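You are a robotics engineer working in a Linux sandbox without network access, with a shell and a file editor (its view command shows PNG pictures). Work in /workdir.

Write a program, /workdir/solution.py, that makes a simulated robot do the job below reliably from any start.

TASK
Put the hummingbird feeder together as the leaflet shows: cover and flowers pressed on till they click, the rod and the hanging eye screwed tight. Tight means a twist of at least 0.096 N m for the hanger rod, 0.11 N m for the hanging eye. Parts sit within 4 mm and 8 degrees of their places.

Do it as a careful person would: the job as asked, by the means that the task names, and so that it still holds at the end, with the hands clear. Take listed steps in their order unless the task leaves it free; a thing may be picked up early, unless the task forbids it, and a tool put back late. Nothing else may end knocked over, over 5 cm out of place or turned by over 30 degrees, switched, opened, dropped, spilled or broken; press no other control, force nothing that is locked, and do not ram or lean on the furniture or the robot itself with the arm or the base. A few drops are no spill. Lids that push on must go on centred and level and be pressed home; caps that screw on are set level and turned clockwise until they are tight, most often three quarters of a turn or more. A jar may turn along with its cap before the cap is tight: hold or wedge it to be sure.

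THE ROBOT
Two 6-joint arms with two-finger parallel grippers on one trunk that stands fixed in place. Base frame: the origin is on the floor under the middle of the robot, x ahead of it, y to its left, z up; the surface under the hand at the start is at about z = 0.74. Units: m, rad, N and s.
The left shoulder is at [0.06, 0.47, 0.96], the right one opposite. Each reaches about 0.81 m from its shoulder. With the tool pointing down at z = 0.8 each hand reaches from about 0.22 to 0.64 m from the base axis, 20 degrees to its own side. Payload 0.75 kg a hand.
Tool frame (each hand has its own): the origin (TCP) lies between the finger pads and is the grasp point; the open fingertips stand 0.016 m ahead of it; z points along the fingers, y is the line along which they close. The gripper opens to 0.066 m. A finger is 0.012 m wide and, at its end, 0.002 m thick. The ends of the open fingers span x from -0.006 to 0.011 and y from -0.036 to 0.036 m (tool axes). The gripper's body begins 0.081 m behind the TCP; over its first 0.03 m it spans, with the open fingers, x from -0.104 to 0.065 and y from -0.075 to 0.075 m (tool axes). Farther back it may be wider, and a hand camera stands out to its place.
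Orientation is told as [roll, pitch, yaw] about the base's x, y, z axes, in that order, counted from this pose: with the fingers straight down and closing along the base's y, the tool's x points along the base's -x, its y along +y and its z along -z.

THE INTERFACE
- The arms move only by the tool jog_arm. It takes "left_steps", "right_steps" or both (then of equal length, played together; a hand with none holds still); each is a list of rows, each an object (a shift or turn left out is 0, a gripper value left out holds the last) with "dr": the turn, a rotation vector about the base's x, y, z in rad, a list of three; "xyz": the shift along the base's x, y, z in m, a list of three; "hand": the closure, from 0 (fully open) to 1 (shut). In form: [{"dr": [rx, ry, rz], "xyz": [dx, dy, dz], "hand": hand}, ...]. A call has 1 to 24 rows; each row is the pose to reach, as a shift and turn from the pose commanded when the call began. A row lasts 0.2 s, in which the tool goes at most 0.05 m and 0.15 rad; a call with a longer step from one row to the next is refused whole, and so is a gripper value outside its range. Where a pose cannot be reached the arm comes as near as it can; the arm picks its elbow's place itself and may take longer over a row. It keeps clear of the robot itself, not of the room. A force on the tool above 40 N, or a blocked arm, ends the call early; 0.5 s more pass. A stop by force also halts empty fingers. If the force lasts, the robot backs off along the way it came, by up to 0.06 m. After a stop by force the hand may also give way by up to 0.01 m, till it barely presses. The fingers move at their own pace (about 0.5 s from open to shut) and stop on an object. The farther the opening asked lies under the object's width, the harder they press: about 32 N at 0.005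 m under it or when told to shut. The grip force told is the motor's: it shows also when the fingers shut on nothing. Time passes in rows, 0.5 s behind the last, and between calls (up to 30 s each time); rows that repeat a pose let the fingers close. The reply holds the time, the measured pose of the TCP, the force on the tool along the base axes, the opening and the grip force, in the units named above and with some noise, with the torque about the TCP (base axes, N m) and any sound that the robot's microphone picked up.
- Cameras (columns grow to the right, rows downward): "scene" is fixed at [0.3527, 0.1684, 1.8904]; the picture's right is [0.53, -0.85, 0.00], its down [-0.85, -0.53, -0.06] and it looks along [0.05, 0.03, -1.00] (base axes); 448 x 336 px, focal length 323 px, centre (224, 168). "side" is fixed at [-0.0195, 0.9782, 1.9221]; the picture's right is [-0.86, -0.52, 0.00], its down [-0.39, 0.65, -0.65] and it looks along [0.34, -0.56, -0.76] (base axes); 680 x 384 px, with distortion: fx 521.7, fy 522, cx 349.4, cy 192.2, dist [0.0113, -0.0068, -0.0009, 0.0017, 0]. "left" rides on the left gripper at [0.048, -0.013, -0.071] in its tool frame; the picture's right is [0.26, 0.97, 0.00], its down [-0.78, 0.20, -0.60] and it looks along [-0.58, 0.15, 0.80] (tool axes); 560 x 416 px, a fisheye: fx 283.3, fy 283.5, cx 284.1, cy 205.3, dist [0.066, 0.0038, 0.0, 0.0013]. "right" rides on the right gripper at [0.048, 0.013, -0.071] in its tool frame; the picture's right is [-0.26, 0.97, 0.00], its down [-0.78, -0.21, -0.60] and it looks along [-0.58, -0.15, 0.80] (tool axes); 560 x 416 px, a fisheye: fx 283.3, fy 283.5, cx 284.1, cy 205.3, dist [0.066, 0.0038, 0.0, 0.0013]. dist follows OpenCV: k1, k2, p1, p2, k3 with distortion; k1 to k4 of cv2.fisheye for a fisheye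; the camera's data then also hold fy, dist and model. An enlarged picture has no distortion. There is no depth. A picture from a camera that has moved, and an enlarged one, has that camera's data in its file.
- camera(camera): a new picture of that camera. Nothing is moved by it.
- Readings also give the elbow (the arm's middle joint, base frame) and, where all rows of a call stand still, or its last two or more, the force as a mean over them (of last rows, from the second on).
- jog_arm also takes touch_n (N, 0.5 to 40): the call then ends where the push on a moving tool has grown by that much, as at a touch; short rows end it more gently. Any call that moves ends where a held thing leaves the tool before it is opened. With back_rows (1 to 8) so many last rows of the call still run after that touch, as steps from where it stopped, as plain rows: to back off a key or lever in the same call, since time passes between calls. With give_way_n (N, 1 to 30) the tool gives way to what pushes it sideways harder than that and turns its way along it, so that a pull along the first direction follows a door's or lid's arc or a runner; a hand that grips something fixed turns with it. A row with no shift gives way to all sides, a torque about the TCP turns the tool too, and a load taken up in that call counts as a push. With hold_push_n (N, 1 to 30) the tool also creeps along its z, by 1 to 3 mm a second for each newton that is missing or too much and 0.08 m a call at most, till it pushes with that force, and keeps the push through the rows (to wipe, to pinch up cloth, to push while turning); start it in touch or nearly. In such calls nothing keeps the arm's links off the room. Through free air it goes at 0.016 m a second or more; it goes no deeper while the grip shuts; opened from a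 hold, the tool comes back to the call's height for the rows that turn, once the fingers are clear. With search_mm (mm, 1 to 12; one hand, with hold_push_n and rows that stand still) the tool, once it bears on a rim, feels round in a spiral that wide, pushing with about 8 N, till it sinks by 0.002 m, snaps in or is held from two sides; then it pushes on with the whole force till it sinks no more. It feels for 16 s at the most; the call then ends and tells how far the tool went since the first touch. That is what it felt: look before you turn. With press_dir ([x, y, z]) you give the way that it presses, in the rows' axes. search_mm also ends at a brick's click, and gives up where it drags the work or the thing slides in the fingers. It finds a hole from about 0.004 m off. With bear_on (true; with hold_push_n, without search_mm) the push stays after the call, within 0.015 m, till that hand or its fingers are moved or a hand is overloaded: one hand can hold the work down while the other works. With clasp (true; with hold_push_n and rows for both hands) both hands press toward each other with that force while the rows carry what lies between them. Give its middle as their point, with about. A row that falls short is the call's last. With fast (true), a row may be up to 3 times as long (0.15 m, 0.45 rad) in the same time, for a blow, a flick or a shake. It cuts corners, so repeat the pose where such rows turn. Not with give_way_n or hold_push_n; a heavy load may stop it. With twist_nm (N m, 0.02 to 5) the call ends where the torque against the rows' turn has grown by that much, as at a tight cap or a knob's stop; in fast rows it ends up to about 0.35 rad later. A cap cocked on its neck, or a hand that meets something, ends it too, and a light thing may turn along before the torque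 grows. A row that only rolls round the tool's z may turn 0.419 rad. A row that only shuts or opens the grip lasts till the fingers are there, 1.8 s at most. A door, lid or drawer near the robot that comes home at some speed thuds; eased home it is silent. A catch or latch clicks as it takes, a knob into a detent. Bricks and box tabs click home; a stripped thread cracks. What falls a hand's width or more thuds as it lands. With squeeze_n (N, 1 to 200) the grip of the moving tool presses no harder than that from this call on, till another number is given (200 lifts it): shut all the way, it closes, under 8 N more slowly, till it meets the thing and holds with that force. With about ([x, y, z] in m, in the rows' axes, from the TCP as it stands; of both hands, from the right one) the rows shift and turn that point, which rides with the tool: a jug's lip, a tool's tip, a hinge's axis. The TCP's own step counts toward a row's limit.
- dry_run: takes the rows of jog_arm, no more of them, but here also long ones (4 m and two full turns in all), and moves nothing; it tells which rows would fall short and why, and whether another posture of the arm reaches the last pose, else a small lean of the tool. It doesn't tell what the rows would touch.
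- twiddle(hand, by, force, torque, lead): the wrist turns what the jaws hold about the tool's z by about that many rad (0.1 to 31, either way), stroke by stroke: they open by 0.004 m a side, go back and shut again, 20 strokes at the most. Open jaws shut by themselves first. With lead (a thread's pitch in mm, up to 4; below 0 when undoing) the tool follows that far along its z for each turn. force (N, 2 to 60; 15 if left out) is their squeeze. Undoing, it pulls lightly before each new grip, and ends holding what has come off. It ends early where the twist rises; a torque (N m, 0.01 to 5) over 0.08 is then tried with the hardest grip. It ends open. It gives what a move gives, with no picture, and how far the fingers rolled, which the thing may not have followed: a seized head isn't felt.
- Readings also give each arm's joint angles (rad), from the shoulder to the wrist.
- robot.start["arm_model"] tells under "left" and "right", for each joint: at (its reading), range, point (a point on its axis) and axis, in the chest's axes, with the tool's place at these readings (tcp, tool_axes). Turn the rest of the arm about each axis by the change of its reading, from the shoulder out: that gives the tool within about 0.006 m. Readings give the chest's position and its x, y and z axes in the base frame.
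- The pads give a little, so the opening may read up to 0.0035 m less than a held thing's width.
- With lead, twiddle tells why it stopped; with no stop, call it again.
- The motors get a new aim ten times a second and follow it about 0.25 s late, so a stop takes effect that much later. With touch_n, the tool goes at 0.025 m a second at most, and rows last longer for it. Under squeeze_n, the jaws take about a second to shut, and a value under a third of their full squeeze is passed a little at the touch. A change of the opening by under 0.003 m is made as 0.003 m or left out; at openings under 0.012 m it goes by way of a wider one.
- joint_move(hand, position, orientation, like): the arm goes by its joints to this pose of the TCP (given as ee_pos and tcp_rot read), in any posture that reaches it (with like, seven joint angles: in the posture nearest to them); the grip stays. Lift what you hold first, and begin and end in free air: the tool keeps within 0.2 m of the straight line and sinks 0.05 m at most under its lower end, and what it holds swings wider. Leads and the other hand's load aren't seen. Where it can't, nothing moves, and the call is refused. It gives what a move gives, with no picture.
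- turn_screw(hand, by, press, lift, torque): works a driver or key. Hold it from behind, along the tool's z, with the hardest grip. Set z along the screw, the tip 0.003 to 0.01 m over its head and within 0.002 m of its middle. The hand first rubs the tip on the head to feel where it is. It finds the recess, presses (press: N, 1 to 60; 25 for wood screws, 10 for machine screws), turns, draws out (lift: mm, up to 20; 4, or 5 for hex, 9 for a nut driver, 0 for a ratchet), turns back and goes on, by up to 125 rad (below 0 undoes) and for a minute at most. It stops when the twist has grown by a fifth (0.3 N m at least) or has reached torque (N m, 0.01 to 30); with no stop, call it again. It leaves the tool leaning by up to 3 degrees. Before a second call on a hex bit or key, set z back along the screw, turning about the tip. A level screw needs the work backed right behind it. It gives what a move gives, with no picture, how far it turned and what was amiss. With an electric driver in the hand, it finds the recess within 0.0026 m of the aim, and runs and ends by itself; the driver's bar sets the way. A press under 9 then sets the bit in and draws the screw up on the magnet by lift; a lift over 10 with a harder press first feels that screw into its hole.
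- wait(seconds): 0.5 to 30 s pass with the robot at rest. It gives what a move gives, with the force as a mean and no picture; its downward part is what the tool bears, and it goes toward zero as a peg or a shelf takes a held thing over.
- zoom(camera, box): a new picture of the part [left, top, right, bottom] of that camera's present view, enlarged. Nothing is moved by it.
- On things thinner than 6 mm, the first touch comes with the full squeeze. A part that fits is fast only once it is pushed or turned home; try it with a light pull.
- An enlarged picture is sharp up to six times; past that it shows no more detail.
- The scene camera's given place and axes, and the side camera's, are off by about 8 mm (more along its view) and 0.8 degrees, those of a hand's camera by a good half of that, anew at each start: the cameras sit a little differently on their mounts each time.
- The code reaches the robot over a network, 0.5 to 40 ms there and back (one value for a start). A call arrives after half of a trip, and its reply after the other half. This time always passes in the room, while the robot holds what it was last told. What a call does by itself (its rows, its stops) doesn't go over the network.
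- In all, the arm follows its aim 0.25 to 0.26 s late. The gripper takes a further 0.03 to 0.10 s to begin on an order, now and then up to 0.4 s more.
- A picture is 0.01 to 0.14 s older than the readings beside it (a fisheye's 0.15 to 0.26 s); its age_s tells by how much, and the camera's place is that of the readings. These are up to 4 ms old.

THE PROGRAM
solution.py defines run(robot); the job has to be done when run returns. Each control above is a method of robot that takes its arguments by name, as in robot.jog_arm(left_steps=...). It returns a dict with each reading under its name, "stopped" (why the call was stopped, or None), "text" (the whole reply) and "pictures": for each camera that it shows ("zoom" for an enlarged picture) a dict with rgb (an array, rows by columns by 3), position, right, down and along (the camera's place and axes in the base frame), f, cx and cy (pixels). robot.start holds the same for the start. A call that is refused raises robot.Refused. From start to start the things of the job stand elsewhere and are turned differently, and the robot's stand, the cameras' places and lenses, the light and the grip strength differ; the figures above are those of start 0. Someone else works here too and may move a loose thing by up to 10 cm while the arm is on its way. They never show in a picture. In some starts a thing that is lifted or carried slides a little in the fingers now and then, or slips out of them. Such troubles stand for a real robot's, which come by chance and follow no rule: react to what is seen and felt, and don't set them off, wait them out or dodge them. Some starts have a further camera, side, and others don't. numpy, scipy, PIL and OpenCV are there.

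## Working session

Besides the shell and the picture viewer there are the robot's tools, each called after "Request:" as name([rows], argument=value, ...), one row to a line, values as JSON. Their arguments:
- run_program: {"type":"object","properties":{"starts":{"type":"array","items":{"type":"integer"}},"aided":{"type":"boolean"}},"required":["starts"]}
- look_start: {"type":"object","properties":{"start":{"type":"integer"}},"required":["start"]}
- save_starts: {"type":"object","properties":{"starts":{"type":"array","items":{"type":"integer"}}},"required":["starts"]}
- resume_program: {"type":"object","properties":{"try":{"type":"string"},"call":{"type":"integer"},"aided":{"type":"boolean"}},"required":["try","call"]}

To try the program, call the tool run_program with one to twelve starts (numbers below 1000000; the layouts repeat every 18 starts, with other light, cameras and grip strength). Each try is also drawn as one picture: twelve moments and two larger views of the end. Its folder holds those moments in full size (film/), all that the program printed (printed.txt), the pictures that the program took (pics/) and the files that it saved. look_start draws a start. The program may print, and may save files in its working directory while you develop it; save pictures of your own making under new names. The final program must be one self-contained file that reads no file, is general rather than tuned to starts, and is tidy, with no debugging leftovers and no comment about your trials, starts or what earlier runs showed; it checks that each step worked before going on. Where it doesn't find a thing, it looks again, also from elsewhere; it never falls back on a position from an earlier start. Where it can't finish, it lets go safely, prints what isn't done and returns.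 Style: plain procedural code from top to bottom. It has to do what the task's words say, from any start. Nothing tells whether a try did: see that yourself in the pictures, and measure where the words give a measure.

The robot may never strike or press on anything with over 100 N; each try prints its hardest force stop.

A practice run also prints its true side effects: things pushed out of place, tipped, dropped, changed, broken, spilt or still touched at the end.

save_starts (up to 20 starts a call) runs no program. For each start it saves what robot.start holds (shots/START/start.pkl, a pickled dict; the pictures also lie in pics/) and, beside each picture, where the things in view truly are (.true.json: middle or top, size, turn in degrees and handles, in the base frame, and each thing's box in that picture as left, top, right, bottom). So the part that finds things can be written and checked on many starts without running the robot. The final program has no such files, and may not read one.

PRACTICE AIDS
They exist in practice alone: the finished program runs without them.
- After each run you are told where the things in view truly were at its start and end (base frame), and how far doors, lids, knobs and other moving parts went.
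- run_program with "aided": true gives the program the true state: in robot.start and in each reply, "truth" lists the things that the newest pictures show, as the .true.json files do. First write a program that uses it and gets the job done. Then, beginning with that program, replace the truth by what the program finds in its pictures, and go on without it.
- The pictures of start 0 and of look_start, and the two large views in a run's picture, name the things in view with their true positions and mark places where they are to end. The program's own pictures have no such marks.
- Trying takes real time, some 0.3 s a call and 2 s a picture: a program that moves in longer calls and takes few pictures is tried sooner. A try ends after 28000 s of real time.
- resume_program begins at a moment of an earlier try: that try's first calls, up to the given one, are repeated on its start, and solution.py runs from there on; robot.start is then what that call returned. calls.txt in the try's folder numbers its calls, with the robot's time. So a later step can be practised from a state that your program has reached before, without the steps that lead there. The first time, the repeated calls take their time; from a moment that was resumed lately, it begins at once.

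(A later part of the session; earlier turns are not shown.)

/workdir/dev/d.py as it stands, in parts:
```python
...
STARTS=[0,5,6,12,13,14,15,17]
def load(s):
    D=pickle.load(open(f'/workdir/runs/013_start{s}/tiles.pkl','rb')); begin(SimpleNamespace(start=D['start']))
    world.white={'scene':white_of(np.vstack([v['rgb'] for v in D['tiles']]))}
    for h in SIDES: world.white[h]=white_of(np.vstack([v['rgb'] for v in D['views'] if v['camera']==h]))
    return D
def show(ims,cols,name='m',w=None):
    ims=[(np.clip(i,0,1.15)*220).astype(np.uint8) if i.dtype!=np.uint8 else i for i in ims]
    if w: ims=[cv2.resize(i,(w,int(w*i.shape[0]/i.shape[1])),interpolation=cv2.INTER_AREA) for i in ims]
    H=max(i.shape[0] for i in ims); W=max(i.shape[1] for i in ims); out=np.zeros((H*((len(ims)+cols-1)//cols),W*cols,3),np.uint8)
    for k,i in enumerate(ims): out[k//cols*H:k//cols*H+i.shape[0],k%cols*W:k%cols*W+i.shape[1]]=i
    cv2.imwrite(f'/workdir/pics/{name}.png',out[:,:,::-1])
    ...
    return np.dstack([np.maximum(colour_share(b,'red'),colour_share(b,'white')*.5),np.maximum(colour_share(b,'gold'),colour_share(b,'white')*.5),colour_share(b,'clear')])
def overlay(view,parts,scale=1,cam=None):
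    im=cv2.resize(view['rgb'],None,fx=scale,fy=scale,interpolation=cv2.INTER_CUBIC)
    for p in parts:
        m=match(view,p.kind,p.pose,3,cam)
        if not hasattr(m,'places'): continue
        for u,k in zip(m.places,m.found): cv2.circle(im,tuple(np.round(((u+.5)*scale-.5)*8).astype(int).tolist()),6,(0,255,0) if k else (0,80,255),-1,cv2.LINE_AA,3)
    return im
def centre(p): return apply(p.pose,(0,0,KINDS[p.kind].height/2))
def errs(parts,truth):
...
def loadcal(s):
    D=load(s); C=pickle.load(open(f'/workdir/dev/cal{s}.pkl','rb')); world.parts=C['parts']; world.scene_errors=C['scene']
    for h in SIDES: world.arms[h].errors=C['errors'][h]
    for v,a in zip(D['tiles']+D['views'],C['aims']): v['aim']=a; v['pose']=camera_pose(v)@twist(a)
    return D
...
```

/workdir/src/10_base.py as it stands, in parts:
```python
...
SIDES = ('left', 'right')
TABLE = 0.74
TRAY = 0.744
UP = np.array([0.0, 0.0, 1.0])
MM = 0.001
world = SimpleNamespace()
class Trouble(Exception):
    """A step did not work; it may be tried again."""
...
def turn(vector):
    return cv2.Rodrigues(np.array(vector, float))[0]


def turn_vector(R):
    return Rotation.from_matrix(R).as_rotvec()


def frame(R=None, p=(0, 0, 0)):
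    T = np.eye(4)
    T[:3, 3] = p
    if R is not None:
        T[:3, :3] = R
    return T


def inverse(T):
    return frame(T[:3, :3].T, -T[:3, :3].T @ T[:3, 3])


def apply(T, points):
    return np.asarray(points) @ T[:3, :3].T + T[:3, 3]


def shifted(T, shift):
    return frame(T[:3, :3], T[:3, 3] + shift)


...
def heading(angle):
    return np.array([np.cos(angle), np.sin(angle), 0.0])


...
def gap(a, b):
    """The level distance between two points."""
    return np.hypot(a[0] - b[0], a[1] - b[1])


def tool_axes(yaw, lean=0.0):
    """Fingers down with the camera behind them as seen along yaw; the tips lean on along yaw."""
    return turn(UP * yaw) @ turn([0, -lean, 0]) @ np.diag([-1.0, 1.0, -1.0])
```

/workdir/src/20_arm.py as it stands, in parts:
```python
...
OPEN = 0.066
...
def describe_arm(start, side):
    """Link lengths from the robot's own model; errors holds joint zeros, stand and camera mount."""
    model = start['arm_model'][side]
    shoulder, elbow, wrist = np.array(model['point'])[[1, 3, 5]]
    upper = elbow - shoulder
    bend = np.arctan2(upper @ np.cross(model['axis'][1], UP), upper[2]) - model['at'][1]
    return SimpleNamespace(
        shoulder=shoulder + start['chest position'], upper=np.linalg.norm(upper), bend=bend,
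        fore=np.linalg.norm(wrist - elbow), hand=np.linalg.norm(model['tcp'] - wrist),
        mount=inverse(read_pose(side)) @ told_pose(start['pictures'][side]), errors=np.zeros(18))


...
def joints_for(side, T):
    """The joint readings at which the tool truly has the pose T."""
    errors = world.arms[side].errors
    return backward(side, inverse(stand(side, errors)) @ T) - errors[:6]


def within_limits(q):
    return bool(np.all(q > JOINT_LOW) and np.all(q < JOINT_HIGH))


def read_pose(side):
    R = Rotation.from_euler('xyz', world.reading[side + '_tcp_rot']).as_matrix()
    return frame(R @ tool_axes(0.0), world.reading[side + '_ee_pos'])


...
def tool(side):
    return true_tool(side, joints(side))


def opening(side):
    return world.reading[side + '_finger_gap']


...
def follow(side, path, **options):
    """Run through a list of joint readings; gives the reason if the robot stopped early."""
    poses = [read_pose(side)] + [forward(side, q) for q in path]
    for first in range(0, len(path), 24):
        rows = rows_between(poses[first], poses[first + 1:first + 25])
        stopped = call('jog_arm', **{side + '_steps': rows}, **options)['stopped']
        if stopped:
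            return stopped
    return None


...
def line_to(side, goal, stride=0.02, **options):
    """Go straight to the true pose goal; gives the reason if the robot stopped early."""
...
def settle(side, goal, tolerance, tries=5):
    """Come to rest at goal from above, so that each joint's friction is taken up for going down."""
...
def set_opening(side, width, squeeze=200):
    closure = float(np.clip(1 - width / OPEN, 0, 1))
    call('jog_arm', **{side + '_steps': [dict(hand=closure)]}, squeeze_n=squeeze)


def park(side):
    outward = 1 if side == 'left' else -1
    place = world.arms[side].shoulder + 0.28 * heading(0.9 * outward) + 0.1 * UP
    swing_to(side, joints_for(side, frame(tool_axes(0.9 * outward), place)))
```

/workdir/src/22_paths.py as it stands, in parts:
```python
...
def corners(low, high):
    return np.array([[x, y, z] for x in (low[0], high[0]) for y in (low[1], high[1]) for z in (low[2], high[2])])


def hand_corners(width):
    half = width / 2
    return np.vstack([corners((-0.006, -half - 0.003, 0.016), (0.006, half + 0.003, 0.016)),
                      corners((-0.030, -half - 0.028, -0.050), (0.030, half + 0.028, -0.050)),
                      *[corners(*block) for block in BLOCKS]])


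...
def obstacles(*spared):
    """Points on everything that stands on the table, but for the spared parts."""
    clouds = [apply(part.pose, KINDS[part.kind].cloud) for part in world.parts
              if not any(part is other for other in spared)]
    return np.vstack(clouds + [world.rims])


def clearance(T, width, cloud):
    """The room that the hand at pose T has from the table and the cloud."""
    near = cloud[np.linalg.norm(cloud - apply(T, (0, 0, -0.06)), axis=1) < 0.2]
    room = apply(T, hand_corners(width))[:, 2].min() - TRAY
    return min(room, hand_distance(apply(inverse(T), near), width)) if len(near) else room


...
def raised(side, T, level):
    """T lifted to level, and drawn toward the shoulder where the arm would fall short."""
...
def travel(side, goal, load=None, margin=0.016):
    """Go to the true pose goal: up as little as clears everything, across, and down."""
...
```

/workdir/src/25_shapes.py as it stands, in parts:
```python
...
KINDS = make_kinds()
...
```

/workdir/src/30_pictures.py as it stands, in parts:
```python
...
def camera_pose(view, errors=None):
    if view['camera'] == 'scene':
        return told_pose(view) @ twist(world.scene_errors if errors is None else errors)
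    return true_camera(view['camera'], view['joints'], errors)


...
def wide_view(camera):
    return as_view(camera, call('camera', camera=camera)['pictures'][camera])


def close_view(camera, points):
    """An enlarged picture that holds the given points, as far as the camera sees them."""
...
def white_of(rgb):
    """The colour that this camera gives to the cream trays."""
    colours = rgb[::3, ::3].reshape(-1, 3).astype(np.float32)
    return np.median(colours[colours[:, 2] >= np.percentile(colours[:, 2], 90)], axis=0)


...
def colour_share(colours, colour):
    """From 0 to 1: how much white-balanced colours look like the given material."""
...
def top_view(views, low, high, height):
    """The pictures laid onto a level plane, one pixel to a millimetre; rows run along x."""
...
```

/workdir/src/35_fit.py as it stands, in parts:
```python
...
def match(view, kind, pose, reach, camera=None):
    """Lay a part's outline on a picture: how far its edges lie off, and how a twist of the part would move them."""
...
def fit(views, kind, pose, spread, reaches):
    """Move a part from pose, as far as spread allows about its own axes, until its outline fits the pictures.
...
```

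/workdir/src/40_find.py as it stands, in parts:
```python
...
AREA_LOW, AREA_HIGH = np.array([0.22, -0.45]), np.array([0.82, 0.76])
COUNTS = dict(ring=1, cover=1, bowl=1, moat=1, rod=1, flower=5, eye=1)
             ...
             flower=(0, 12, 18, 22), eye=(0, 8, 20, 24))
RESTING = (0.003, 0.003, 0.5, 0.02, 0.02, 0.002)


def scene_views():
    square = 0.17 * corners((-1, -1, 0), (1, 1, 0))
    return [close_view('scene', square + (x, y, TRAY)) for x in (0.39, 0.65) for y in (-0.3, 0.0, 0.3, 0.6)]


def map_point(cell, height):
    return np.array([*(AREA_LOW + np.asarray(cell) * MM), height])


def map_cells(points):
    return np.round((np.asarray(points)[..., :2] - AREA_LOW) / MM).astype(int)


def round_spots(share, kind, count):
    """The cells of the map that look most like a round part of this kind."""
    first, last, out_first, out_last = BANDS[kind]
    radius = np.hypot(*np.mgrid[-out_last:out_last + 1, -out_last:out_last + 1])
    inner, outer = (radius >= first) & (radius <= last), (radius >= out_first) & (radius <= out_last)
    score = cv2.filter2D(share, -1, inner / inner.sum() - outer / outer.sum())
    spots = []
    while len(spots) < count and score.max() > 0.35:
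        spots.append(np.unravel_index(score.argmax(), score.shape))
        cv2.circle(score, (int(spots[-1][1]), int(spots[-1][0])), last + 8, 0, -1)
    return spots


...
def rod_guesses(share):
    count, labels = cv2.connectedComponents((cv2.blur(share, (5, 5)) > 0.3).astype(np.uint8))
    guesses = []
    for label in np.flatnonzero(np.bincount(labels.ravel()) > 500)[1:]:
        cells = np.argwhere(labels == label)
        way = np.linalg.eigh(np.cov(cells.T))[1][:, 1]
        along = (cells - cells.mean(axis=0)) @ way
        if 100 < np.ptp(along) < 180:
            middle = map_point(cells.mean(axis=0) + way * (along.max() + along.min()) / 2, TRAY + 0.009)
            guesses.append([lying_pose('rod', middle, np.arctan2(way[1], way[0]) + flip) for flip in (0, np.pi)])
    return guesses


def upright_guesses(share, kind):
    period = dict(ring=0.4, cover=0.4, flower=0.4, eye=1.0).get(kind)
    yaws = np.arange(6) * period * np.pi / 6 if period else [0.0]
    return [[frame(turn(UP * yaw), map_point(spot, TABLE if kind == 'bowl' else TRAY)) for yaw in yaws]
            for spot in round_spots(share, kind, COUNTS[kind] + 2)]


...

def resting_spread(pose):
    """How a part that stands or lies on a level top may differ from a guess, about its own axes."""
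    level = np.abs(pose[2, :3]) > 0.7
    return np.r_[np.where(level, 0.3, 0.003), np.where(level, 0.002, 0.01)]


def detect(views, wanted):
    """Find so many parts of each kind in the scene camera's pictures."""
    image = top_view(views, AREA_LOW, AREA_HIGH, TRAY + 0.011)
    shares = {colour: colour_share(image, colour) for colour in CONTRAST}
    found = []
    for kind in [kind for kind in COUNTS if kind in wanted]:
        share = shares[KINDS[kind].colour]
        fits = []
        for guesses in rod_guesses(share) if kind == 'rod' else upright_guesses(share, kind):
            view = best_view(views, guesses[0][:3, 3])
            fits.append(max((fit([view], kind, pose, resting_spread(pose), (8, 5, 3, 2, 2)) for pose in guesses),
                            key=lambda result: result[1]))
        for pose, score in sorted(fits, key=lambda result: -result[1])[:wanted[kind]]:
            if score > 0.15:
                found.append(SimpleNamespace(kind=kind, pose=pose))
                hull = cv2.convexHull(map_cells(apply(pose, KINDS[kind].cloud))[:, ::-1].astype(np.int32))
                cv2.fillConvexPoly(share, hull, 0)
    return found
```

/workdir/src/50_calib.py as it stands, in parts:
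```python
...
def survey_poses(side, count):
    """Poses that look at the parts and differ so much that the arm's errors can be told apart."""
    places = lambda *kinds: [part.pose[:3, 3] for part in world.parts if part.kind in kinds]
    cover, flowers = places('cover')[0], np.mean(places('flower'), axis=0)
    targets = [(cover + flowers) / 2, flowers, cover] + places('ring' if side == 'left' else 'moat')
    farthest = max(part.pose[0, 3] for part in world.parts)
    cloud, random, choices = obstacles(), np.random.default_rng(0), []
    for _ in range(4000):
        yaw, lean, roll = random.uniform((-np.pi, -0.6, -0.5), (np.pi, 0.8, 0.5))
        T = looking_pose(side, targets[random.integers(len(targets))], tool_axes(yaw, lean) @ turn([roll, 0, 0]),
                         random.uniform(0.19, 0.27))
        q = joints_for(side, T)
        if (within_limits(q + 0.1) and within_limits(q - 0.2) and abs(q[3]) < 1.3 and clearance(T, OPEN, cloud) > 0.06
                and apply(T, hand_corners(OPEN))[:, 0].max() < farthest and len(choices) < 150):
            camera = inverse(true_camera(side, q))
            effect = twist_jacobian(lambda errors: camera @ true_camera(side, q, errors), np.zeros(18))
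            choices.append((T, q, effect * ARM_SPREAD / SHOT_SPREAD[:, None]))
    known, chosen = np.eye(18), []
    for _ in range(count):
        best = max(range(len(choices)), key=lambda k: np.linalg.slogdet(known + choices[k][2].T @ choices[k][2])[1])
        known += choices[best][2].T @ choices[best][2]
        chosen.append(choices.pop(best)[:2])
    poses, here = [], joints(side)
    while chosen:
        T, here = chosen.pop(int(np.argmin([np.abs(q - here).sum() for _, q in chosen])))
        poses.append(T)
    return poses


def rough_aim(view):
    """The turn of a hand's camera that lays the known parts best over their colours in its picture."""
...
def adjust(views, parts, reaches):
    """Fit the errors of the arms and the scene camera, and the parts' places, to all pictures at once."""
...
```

View /workdir/pics/m.png

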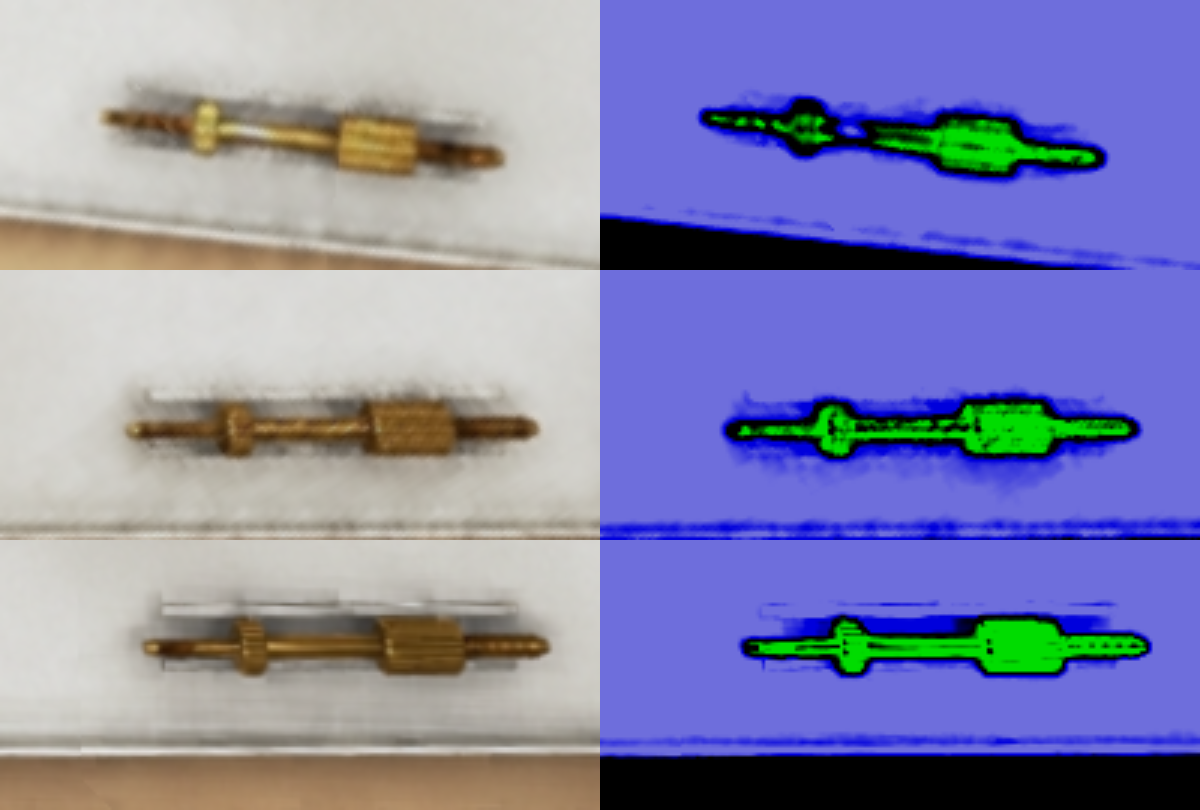

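```bash
cd /workdir/src; python3 - <<'E'
s=open('40_find.py').read()
s=s.replace('''    count, labels = cv2.connectedComponents((cv2.blur(share, (5, 5)) > 0.3).astype(np.uint8))
    guesses = []
    for label in np.flatnonzero(np.bincount(labels.ravel()) > 500)[1:]:
        cells = np.argwhere(labels == label)
''','''    brass = cv2.blur(share, (3, 3)) > 0.3
    labels = cv2.connectedComponents(grown(brass, 11).astype(np.uint8))[1] * brass
    guesses = []
    for label in np.flatnonzero(np.bincount(labels.ravel()) > 400)[1:]:
        cells = np.argwhere(labels == label)
''')
s=s.replace('''def round_spots(''','''def grown(mask, cells):
    return cv2.distanceTransform((~mask).astype(np.uint8), cv2.DIST_L2, 5) <= cells


def footprint(points):
    mask = np.zeros(map_cells(AREA_HIGH), np.uint8)
    return cv2.fillConvexPoly(mask, cv2.convexHull(map_cells(points)[:, ::-1].astype(np.int32)), 1) > 0


def tray_distance(tray, points):
    """How far points lie outside a tray's edge; below 0 within it."""
    return (np.abs(apply(inverse(tray), points)[..., :2]) - TRAY_HALF).max(axis=-1)


def find_trays(image):
    white = cv2.resize(colour_share(image, 'white'), None, fx=0.5, fy=0.5, interpolation=cv2.INTER_AREA)
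    grid = np.moveaxis(np.mgrid[-125:126, -125:126, :1], 0, -1)[:, :, 0] * 2 * MM
    yaws, scores = np.radians(np.arange(-20, 21, 2)), []
    for yaw in yaws:
        off = tray_distance(frame(turn(UP * yaw)), grid)
        inner, outer = (off < 0) & (off > -0.015), (off > 0) & (off < 0.015)
        scores.append(cv2.filter2D(white, -1, inner / inner.sum() - outer / outer.sum(), borderType=cv2.BORDER_CONSTANT))
    scores, trays = np.array(scores), []
    while len(trays) < 2 and scores.max() > 0.4:
        k, row, column = np.unravel_index(scores.argmax(), scores.shape)
        trays.append(frame(turn(UP * yaws[k]), map_point((2 * row + 0.5, 2 * column + 0.5), TABLE)))
        scores[:, max(0, row - 130):row + 130, max(0, column - 130):column + 130] = 0
    return trays


def support(point):
    """The height of the table or tray under a point."""
    return TRAY if any(tray_distance(tray, point) < -0.003 for tray in world.trays) else TABLE


def map_table(views):
    """Note how much flat room there is at each cell, and points on the trays' rims and on foreign things."""
    image = top_view(views, AREA_LOW, AREA_HIGH, TRAY + 0.004)
    world.trays = find_trays(image)
    grid = np.moveaxis(np.mgrid[:image.shape[0], :image.shape[1], :1], 0, -1)[:, :, 0] * MM + (*AREA_LOW, TABLE)
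    off = np.min([tray_distance(tray, grid) for tray in world.trays] + [np.ones(image.shape[:2])], axis=0)
    wood = (image[..., 0] > 0.7) & (image[..., 2] < 0.76 * image[..., 0]) & (image[..., 1] > 0.7 * image[..., 0])
    labels = cv2.connectedComponents((~grown(~wood, 3)).astype(np.uint8))[1]
    table = footprint(grid[labels == np.bincount(labels[labels > 0]).argmax()][::7])
    known = wood | (off < 0.012)
    for part in world.parts:
        known |= grown(footprint(apply(part.pose, KINDS[part.kind].cloud)), 16)
    depth = cv2.distanceTransform((table & ~known).astype(np.uint8), cv2.DIST_L2, 5) * MM
    foreign, rim = depth > 0.012, (off < 0) & (off > -0.007)
    world.room = cv2.distanceTransform(np.pad(table & ~grown(foreign, 12) & ~rim, 1).astype(np.uint8),
                                       cv2.DIST_L2, 5)[1:-1, 1:-1] * MM
    world.fixed = np.vstack([(grid + RIM * UP)[::3, ::3][rim[::3, ::3]],
                             (grid + 2.5 * depth[..., None] * UP)[::6, ::6][foreign[::6, ::6]]])


def round_spots(''')
s=s.replace("RESTING = (0.003, 0.003, 0.5, 0.02, 0.02, 0.002)\n","TRAY_HALF = np.array([0.165, 0.14])\nRIM = 0.014\n")
s=s.replace("map_point(spot, TABLE if kind == 'bowl' else TRAY)","map_point(spot, support(map_point(spot, 0)))")
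s=s.replace('''                hull = cv2.convexHull(map_cells(apply(pose, KINDS[kind].cloud))[:, ::-1].astype(np.int32))
                cv2.fillConvexPoly(share, hull, 0)
''','''                share[footprint(apply(pose, KINDS[kind].cloud))] = 0
''')
s=s.replace("np.where(level, 0.002, 0.01)]","np.where(level, height, 0.01)]").replace("def resting_spread(pose):","def resting_spread(pose, height=0.0006):")
open('40_find.py','w').write(s)
s=open('22_paths.py').read().replace('world.rims','world.fixed'); open('22_paths.py','w').write(s)
s=open('50_calib.py').read()
s=s.replace('''    farthest = max(part.pose[0, 3] for part in world.parts)
''','')
s=s.replace('''        if (within_limits(q + 0.1) and within_limits(q - 0.2) and abs(q[3]) < 1.3 and clearance(T, OPEN, cloud) > 0.06
                and apply(T, hand_corners(OPEN))[:, 0].max() < farthest and len(choices) < 150):
''','''        if (len(choices) < 150 and within_limits(q + 0.1) and within_limits(q - 0.2) and abs(q[3]) < 1.3
                and clearance(T, OPEN, cloud) > 0.06):
''')
s+='''
def look_over_table(wanted):
    """Park the arms and find the wanted parts with the scene camera."""
    for side in SIDES:
        withdraw(side)
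    views = scene_views()
    if 'scene' not in world.white:
        world.white['scene'] = white_of(np.vstack([view['rgb'] for view in views]))
        world.trays = find_trays(top_view(views, AREA_LOW, AREA_HIGH, TRAY + 0.004))
    return views, detect(views, wanted)


def learn_errors():
    """Look at the parts from many poses and work out where the hands and cameras truly are."""
    views, world.parts = look_over_table(COUNTS)
    for _ in range(3):
        map_table(views)
        marks = [part for part in world.parts if part.kind != 'bowl']
        for view in views:
            view['aim'] = np.zeros(6)
        for side in SIDES:
            shots = []
            for T in survey_poses(side, 12):
                travel(side, T, margin=0.04)
                shots.append(wide_view(side))
            withdraw(side)
            world.white[side] = white_of(np.vstack([view['rgb'] for view in shots]))
            for batch in (shots[:2], shots[2:5], shots[5:]):
                for view in batch:
                    view['pose'] = camera_pose(view)
                    view['aim'] = rough_aim(view)
                views += batch
                adjust(views, marks, (12, 9, 6, 4, 3))
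        adjust(views, marks, (3, 2, 2, 2))
        world.trays = find_trays(top_view(views[:8], AREA_LOW, AREA_HIGH, TRAY + 0.004))
        note('survey', [v['support'] for v in views[8:]], np.degrees(np.std([v['aim'][:3] for v in views[8:]],0)))
        views, world.parts = look_over_table(COUNTS)
        if all(any(part.kind == mark.kind and gap(middle(part), middle(mark)) < 0.005 for part in world.parts)
               for mark in marks):
            break
    map_table(views)

'''
open('50_calib.py','w').write(s)
s=open('20_arm.py').read()
s=s[:s.index('def park(side)')]
s=s.replace("errors=np.zeros(18))","errors=np.zeros(18), parked=False)")
s=s.replace("    poses = [read_pose(side)] +","    world.arms[side].parked = False\n    poses = [read_pose(side)] +")
open('20_arm.py','w').write(s)
open('22_paths.py','a').write('''
def withdraw(side):
    """Take an empty hand up and out of the way of the other arm and of the scene camera."""
    arm = world.arms[side]
    if not arm.parked:
        outward = 0.9 if side == 'left' else -0.9
        if tool(side)[2, 3] < 0.9:
            line_to(side, raised(side, tool(side), 0.92), 0.03)
        travel(side, frame(tool_axes(outward), arm.shoulder + 0.28 * heading(outward) + 0.1 * UP), margin=0.04)
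        arm.parked = True

''')
open('25_shapes.py','a').write('''
def middle(part):
    return apply(part.pose, (0, 0, KINDS[part.kind].height / 2))

''')
E
cat > 60_handle.py <<'E'

# ---------------------------------------------------------------- taking hold of parts

# height of the grip on the part, how far the fingertips reach past it, width there, opening to come with
HOLDS = dict(bowl=(26, 9, 17.4, 34), ring=(7.3, 4.5, 5.7, 18), cover=(21, 6.5, 32, 46), flower=(20, 8, 26, 40),
             rod=(100, 5.5, 17.6, 28), moat=(13, 7, 50, 64), eye=(11, 6, 17.6, 34))
LEANS = np.radians(np.arange(-70, 71, 10))
HOVER = 0.045


def grasp_pose(kind, yaw, lean):
    """The tool's pose in the part's axes."""
    height, past = np.array(HOLDS[kind][:2]) * MM
    R = tool_axes(yaw, lean)
    point = height * UP + (0.092 * heading(yaw + np.pi / 2) if kind == 'ring' else 0)
    return frame(R, point + R[:, 2] * (past - 0.016))


def grasp_yaws(part):
    if abs(part.pose[2, 2]) < 0.7 or part.kind == 'eye':
        return np.array([0, np.pi]) + (np.pi / 2 if part.kind == 'eye' else 0)
    if part.kind == 'flower':
        return np.radians(np.arange(18, 360, 36))
    if part.kind == 'ring':
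        return np.radians([yaw - 90 for yaw in range(0, 360, 12) if 20 < yaw % 72 < 52])
    return np.radians(np.arange(0, 360, 15))


def posture_cost(side, T, width, cloud, least=0.002):
    """How awkward it is to come down to the pose T; inf where it cannot be done."""
    cost = 0.0
    for height in (0, 0.02, HOVER):
        q = joints_for(side, shifted(T, height * UP))
        if not within_limits(q):
            return np.inf
        cost = max(cost, 0.3 * abs(q[3]) + 0.05 * abs(q[5]) + 1.5 * max(0, 0.6 - q[2]) + 1.5 * max(0, 0.7 - q[4]))
    room = min(clearance(shifted(T, height * UP), width, cloud) for height in (0, 0.015, 0.03))
    return cost + 40 * max(0, 0.01 - room) if room > least else np.inf


def best_pick(side, part, lean, cloud):
    width = HOLDS[part.kind][3] * MM
    return min((posture_cost(side, part.pose @ grasp_pose(part.kind, yaw, lean), width, cloud), yaw)
               for yaw in grasp_yaws(part))


def best_drop(side, kind, grasp, seat, cloud):
    """The cost and the tool's pose for setting a part so held on a seat, turned about its axis as suits the arm."""
    width = (HOLDS[kind][2] + 8) * MM
    poses = [seat @ frame(turn(UP * yaw)) @ grasp for yaw in np.radians(np.arange(0, 360, 12))]
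    return min(((posture_cost(side, T, width, cloud), T) for T in poses), key=lambda choice: choice[0])


def plan_move(part, seat, sides=SIDES):
    """The cheapest (cost, side, yaw, lean) that takes the part from where it is to the seat."""
    cloud, plans = obstacles(part), []
    for side in sides:
        for lean in [0.0] if part.kind in ('ring', 'bowl') else LEANS:
            cost, yaw = best_pick(side, part, lean, cloud)
            if np.isfinite(cost):
                cost += best_drop(side, part.kind, grasp_pose(part.kind, yaw, lean), seat, cloud)[0]
                plans.append((cost + 1.5 * lean ** 2 + 0.3 * abs(lean), side, yaw, lean))
    return min(plans, default=(np.inf, None, 0, 0))


def box_of(part, margin):
    cloud = KINDS[part.kind].cloud
    return apply(part.pose, corners(cloud.min(axis=0) - margin, cloud.max(axis=0) + margin))


def reaches(view, part, off):
    """Ever shorter search lengths for a part that may lie so far off."""
    reach = off * view['f'] / np.linalg.norm(middle(part) - view['pose'][:3, 3])
    return [r for r in (40, 28, 20, 14, 10, 7) if r < reach] + [7, 5, 3, 3, 2, 2]


def locate(view, part, spread, off, least=0.15):
    pose, score = fit([view], part.kind, part.pose, spread, reaches(view, part, off))
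    note('locate', part.kind, round(score, 2), 1000 * (pose - part.pose)[:3, 3], np.degrees(turn_vector(pose[:3, :3] @ part.pose[:3, :3].T)), view=view, parts=[(part.kind, pose)])
    if score < least:
        raise Trouble(f'the {part.kind} is not where it was')
    part.pose = pose


def look_at(side, part, off=0.005):
    locate(close_view(side, box_of(part, off + 0.003)), part, resting_spread(part.pose, 0.001), off)


def take(side, part, yaw, lean):
    """Come down over a part, look at it once more, and close the fingers on it."""
    withdraw(SIDES[side == 'left'])
    grasp = grasp_pose(part.kind, yaw, lean)
    width, wide = np.array(HOLDS[part.kind][2:]) * MM
    set_opening(side, OPEN)
    travel(side, shifted(part.pose @ grasp, HOVER * UP))
    look_at(side, part)
    set_opening(side, wide)
    settle(side, shifted(part.pose @ grasp, 0.02 * UP), 0.001, 3)
    lower(side, tool(side)[2, 3] - (part.pose @ grasp)[2, 3], 8)
    note('at grasp', 1000 * (tool(side) - part.pose @ grasp)[:3, 3])
    set_opening(side, 0)
    note('grip', opening(side), world.reading[side + '_gripper_force'])
    if abs(opening(side) - width + 0.001) > 0.004:
        raise Trouble(f'the {part.kind} is not between the fingers')
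    part.in_hand = inverse(tool(side)) @ part.pose
    part.in_hand[1, 3] -= (part.in_hand @ grasp)[1, 3]


def lower(side, depth, force):
    """Go straight down by depth, or until something is touched; tells whether it was."""
    start, count = tool(side), int(depth / 0.003) + 1
    path = [joints_for(side, shifted(start, -depth * UP * min(1, k / count))) for k in range(1, count + 2)]
    stopped = follow(side, path, touch_n=force)
    note('lower', round(1000 * depth, 1), 1000 * (tool(side) - start)[:3, 3], stopped, world.reading[side + '_force'], sounds())
    return bool(stopped)


def sounds():
    return [line for line in world.reading['text'].splitlines() if not line.startswith(('t:', 'left_', 'right_', 'chest'))]


def carried(side, part):
    part.pose = tool(side) @ part.in_hand


def look_in_hand(side, part, view):
    carried(side, part)
    locate(view, part, (0.03, 0.03, 0.1, 0.002, 0.002, 0.002), 0.003, 0.05)
    part.in_hand = inverse(tool(side)) @ part.pose

E
cat > ../dev/tail.py <<'E'

# ---- development only
import pickle as _pk, time as _time
np.set_printoptions(precision=2,suppress=True,linewidth=200)
_call=call; NCALL=[0]; NPIC=[0]
def call(control, **a):
    NCALL[0]+=1
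    return _call(control, **a)
def overlay(view,parts,scale=1,cam=None):
    im=cv2.resize(view['rgb'],None,fx=scale,fy=scale,interpolation=cv2.INTER_CUBIC)
    for p in parts:
        m=match(view,p.kind,p.pose,3,cam)
        if not hasattr(m,'places'): continue
        for u,k in zip(m.places,m.found): cv2.circle(im,tuple(np.round(((u+.5)*scale-.5)*8).astype(int).tolist()),6,(0,255,0) if k else (0,80,255),-1,cv2.LINE_AA,3)
    return im
LOG=[]
def note(*a,view=None,parts=()):
    s=' '.join([f'[{NCALL[0]}]']+[str(x) for x in a])
    if view is not None:
        NPIC[0]+=1; name=f'v{NCALL[0]:04d}_{NPIC[0]}'; s+=' '+name
        if getattr(world.robot,'real',1):
            cv2.imwrite(name+'.jpg',overlay(view,[SimpleNamespace(kind=k,pose=T) for k,T in parts])[:,:,::-1])
    LOG.append(s)
    if getattr(world.robot,'real',1): open('log.txt','a').write(s+'\n')
    else: print(s)
def begin(robot):
    world.robot, world.reading = robot, robot.start
    world.scene_errors = np.zeros(6)
    world.lenses = robot.start['pictures']
    world.arms = {side: describe_arm(robot.start, side) for side in SIDES}
    world.fixed = np.zeros((0, 3)); world.parts = []; world.white={}; world.trays=[]
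def checkpoint(name):
    call('wait',seconds=.5)
    _pk.dump((NCALL[0],{k:v for k,v in vars(world).items() if k not in('robot',)}),open(f'state_{name}.pkl','wb')); note('CHECKPOINT',name)
def restore(robot,path):
    NCALL[0],d=_pk.load(open(path,'rb')); vars(world).update(d); world.robot=robot
    if 'left_ee_pos' in robot.start: world.reading=robot.start
def truth_parts(things):
    out=[]
    for t in things:
        n=t['name'].split()[-1]
        if n not in KINDS: continue
        c=np.array(t['centre']); R=turn(UP*np.radians(t['yaw']-90))
        if n=='rod': R=turn(UP*np.radians(t['yaw']+180))@turn([np.pi/2,0,0])
        out.append(SimpleNamespace(kind=n,pose=frame(R,c-R[:,2]*KINDS[n].height/2)))
    return out
def the(kind): return [p for p in world.parts if p.kind==kind][0]
E
cd ..; ./build.sh tail; cd dev; python3 - <<'E'
s=open('d.py').read()
a=s.index('def overlay'); b=s.index('def centre'); s=s[:a]+s[b:]
s=s.replace("begin(SimpleNamespace(start=D['start']))","begin(SimpleNamespace(start=D['start'],real=0))").replace("    return D\ndef show","    world.trays=find_trays(top_view(D['tiles'],AREA_LOW,AREA_HIGH,TRAY+.004))\n    return D\ndef show")
open('d.py','w').write(s)
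E
python3 t2.py 2.2 | grep -v support; cat > t1.py <<'E'
from d import *
ims=[]
for s in STARTS:
    D=loadcal(s); t=time.time(); world.parts=detect(D['tiles'],COUNTS); map_table(D['tiles']); print(s,time.time()-t,len(world.fixed),[T[:2,3]*1000 for T in world.trays],[t['centre'] for t in D['truth'] if 'tray' in t['name']])
    im=top_view(D['tiles'],AREA_LOW,AREA_HIGH,.75); im[...,2]=np.where(world.room>.07,1,im[...,2]); c=map_cells(world.fixed); im[c[:,0],c[:,1]]=(1,0,0); im[world.room==0]*=.5
    ims.append(im[::-1,::-1])
show(ims,3,w=600)
E
python3 t1.py
```

```text
0 11 mean [2.0486 2.6718 0.285 ] dev [2.9 0.1 1.5 1.7 0.8 0.9 0.6 0.1 0.7 0.7] z [ 0.1  0.6  0.6 -0.5  0.2  0.4  0.2  0.4  0.9  0. ]
5 11 mean [-2.3781 -2.7121  0.4838] dev [1.2 0.3 0.4 0.6 0.6 0.4 0.4 0.2 0.6 0.3] z [ 0.5  0.6  0.3  0.5  0.5  0.6  0.5  0.4  0.9 -0.3]
6 9 mean [1.2435 1.3679 0.264 ] dev [1.9 0.6 0.7 1.6 0.4 0.3 0.4 1.1 0.5 0.1] z [-0.4  0.4  0.3 -0.1  1.   0.4  0.2  0.1  0.9 -0.4]
12 9 mean [0.323  0.8632 0.2279] dev [3.5 0.3 1.8 2.8 0.5 0.5 0.6 0.2 0.3 1.8] z [-0.7  0.1 -0.2 -1.9  0.5  0.4  0.8  0.2  0.2  0.3]
13 9 mean [-0.709  0.058  0.279] dev [1.5 0.5 0.4 1.8 0.4 0.1 0.2 0.4 0.3 0.5] z [ 0.2  0.7  0.7  0.1  0.3  0.4  0.3  0.1  0.3 -0.2]
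14 9 mean [-3.2249 -4.0169  0.2057] dev [3.1 1.1 0.9 2.7 0.6 1.  1.1 0.4 1.1 0.3] z [-0.2  0.  -0.3 -0.5  0.6  0.4  0.6  0.7  0.8 -0.3]
15 9 mean [3.3538 5.9159 0.1943] dev [4.5 0.3 1.3 4.9 0.5 1.5 1.6 1.7 0.9 0.6] z [-0.5  0.1 -0.1 -1.2  0.3  0.6  0.7  0.5  0.5 -0.2]
17 10 mean [-1.1065  1.6008  0.3631] dev [1.6 0.8 0.5 0.2 0.6 0.  0.2 0.4 0.6 0.1] z [-0.6  0.2  0.6 -1.   0.4  0.4  0.4  0.4  0.4 -0.4]
0 1.8741817474365234 2646 [array([484.5, -23.5]), array([490.5, 600.5])] [[0.49, 0.596, 0.747]]
5 1.835890293121338 2956 [array([490.5, 412.5]), array([ 482.5, -201.5])] []
6 1.832716703414917 2296 [array([524.5, 422.5]), array([ 536.5, -133.5])] []
12 1.7775323390960693 2497 [array([ 522.5, -189.5]), array([514.5, 414.5])] []
13 1.8184788227081299 2315 [array([554.5, 492.5]), array([532.5, -75.5])] []
14 1.8571460247039795 3214 [array([484.5, 494.5]), array([ 484.5, -145.5])] [[0.484, 0.497, 0.747]]
15 1.97175931930542 2710 [array([532.5, 490.5]), array([ 520.5, -135.5])] []
17 1.8787710666656494 3056 [array([430.5, -57.5]), array([402.5, 568.5])] [[0.404, 0.565, 0.747]]
```

```bash
cd /workdir && wc -l src/*.py dev/*.py && cat build.sh
```

```text
    86 src/10_base.py
   161 src/20_arm.py
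    92 src/22_paths.py
   107 src/25_shapes.py
   100 src/30_pictures.py
    80 src/35_fit.py
   147 src/40_find.py
   141 src/50_calib.py
   130 src/60_handle.py
    28 dev/ana0.py
    26 dev/ana1.py
    10 dev/ana10.py
    24 dev/ana11.py
    12 dev/ana12.py
    18 dev/ana2.py
    69 dev/ana3.py
     9 dev/ana4.py
    10 dev/ana5.py
    23 dev/ana6.py
    26 dev/ana7.py
    11 dev/ana8.py
     6 dev/ana9.py
    22 dev/calib_off.py
    59 dev/d.py
    29 dev/e1.py
    17 dev/e2.py
    23 dev/e3.py
    11 dev/e4.py
    19 dev/e5.py
    29 dev/e6.py
    35 dev/e7.py
    14 dev/e8.py
    46 dev/kin.py
     9 dev/lay.py
    56 dev/lib0.py
    21 dev/libk.py
    21 dev/plot.py
     7 dev/q.py
    92 dev/shapefit.py
     7 dev/t1.py
    22 dev/t2.py
    11 dev/t3.py
     8 dev/t4.py
    47 dev/tail.py
   151 dev/vis0.py
    15 dev/x1.py
  2087 total
#!/bin/bash
# build.sh [dev files...]  -> solution.py
cd /workdir; cat src/[0-9]*.py > solution.py
for f in "$@"; do cat dev/$f.py >> solution.py; done
python3 -m py_compile solution.py
```

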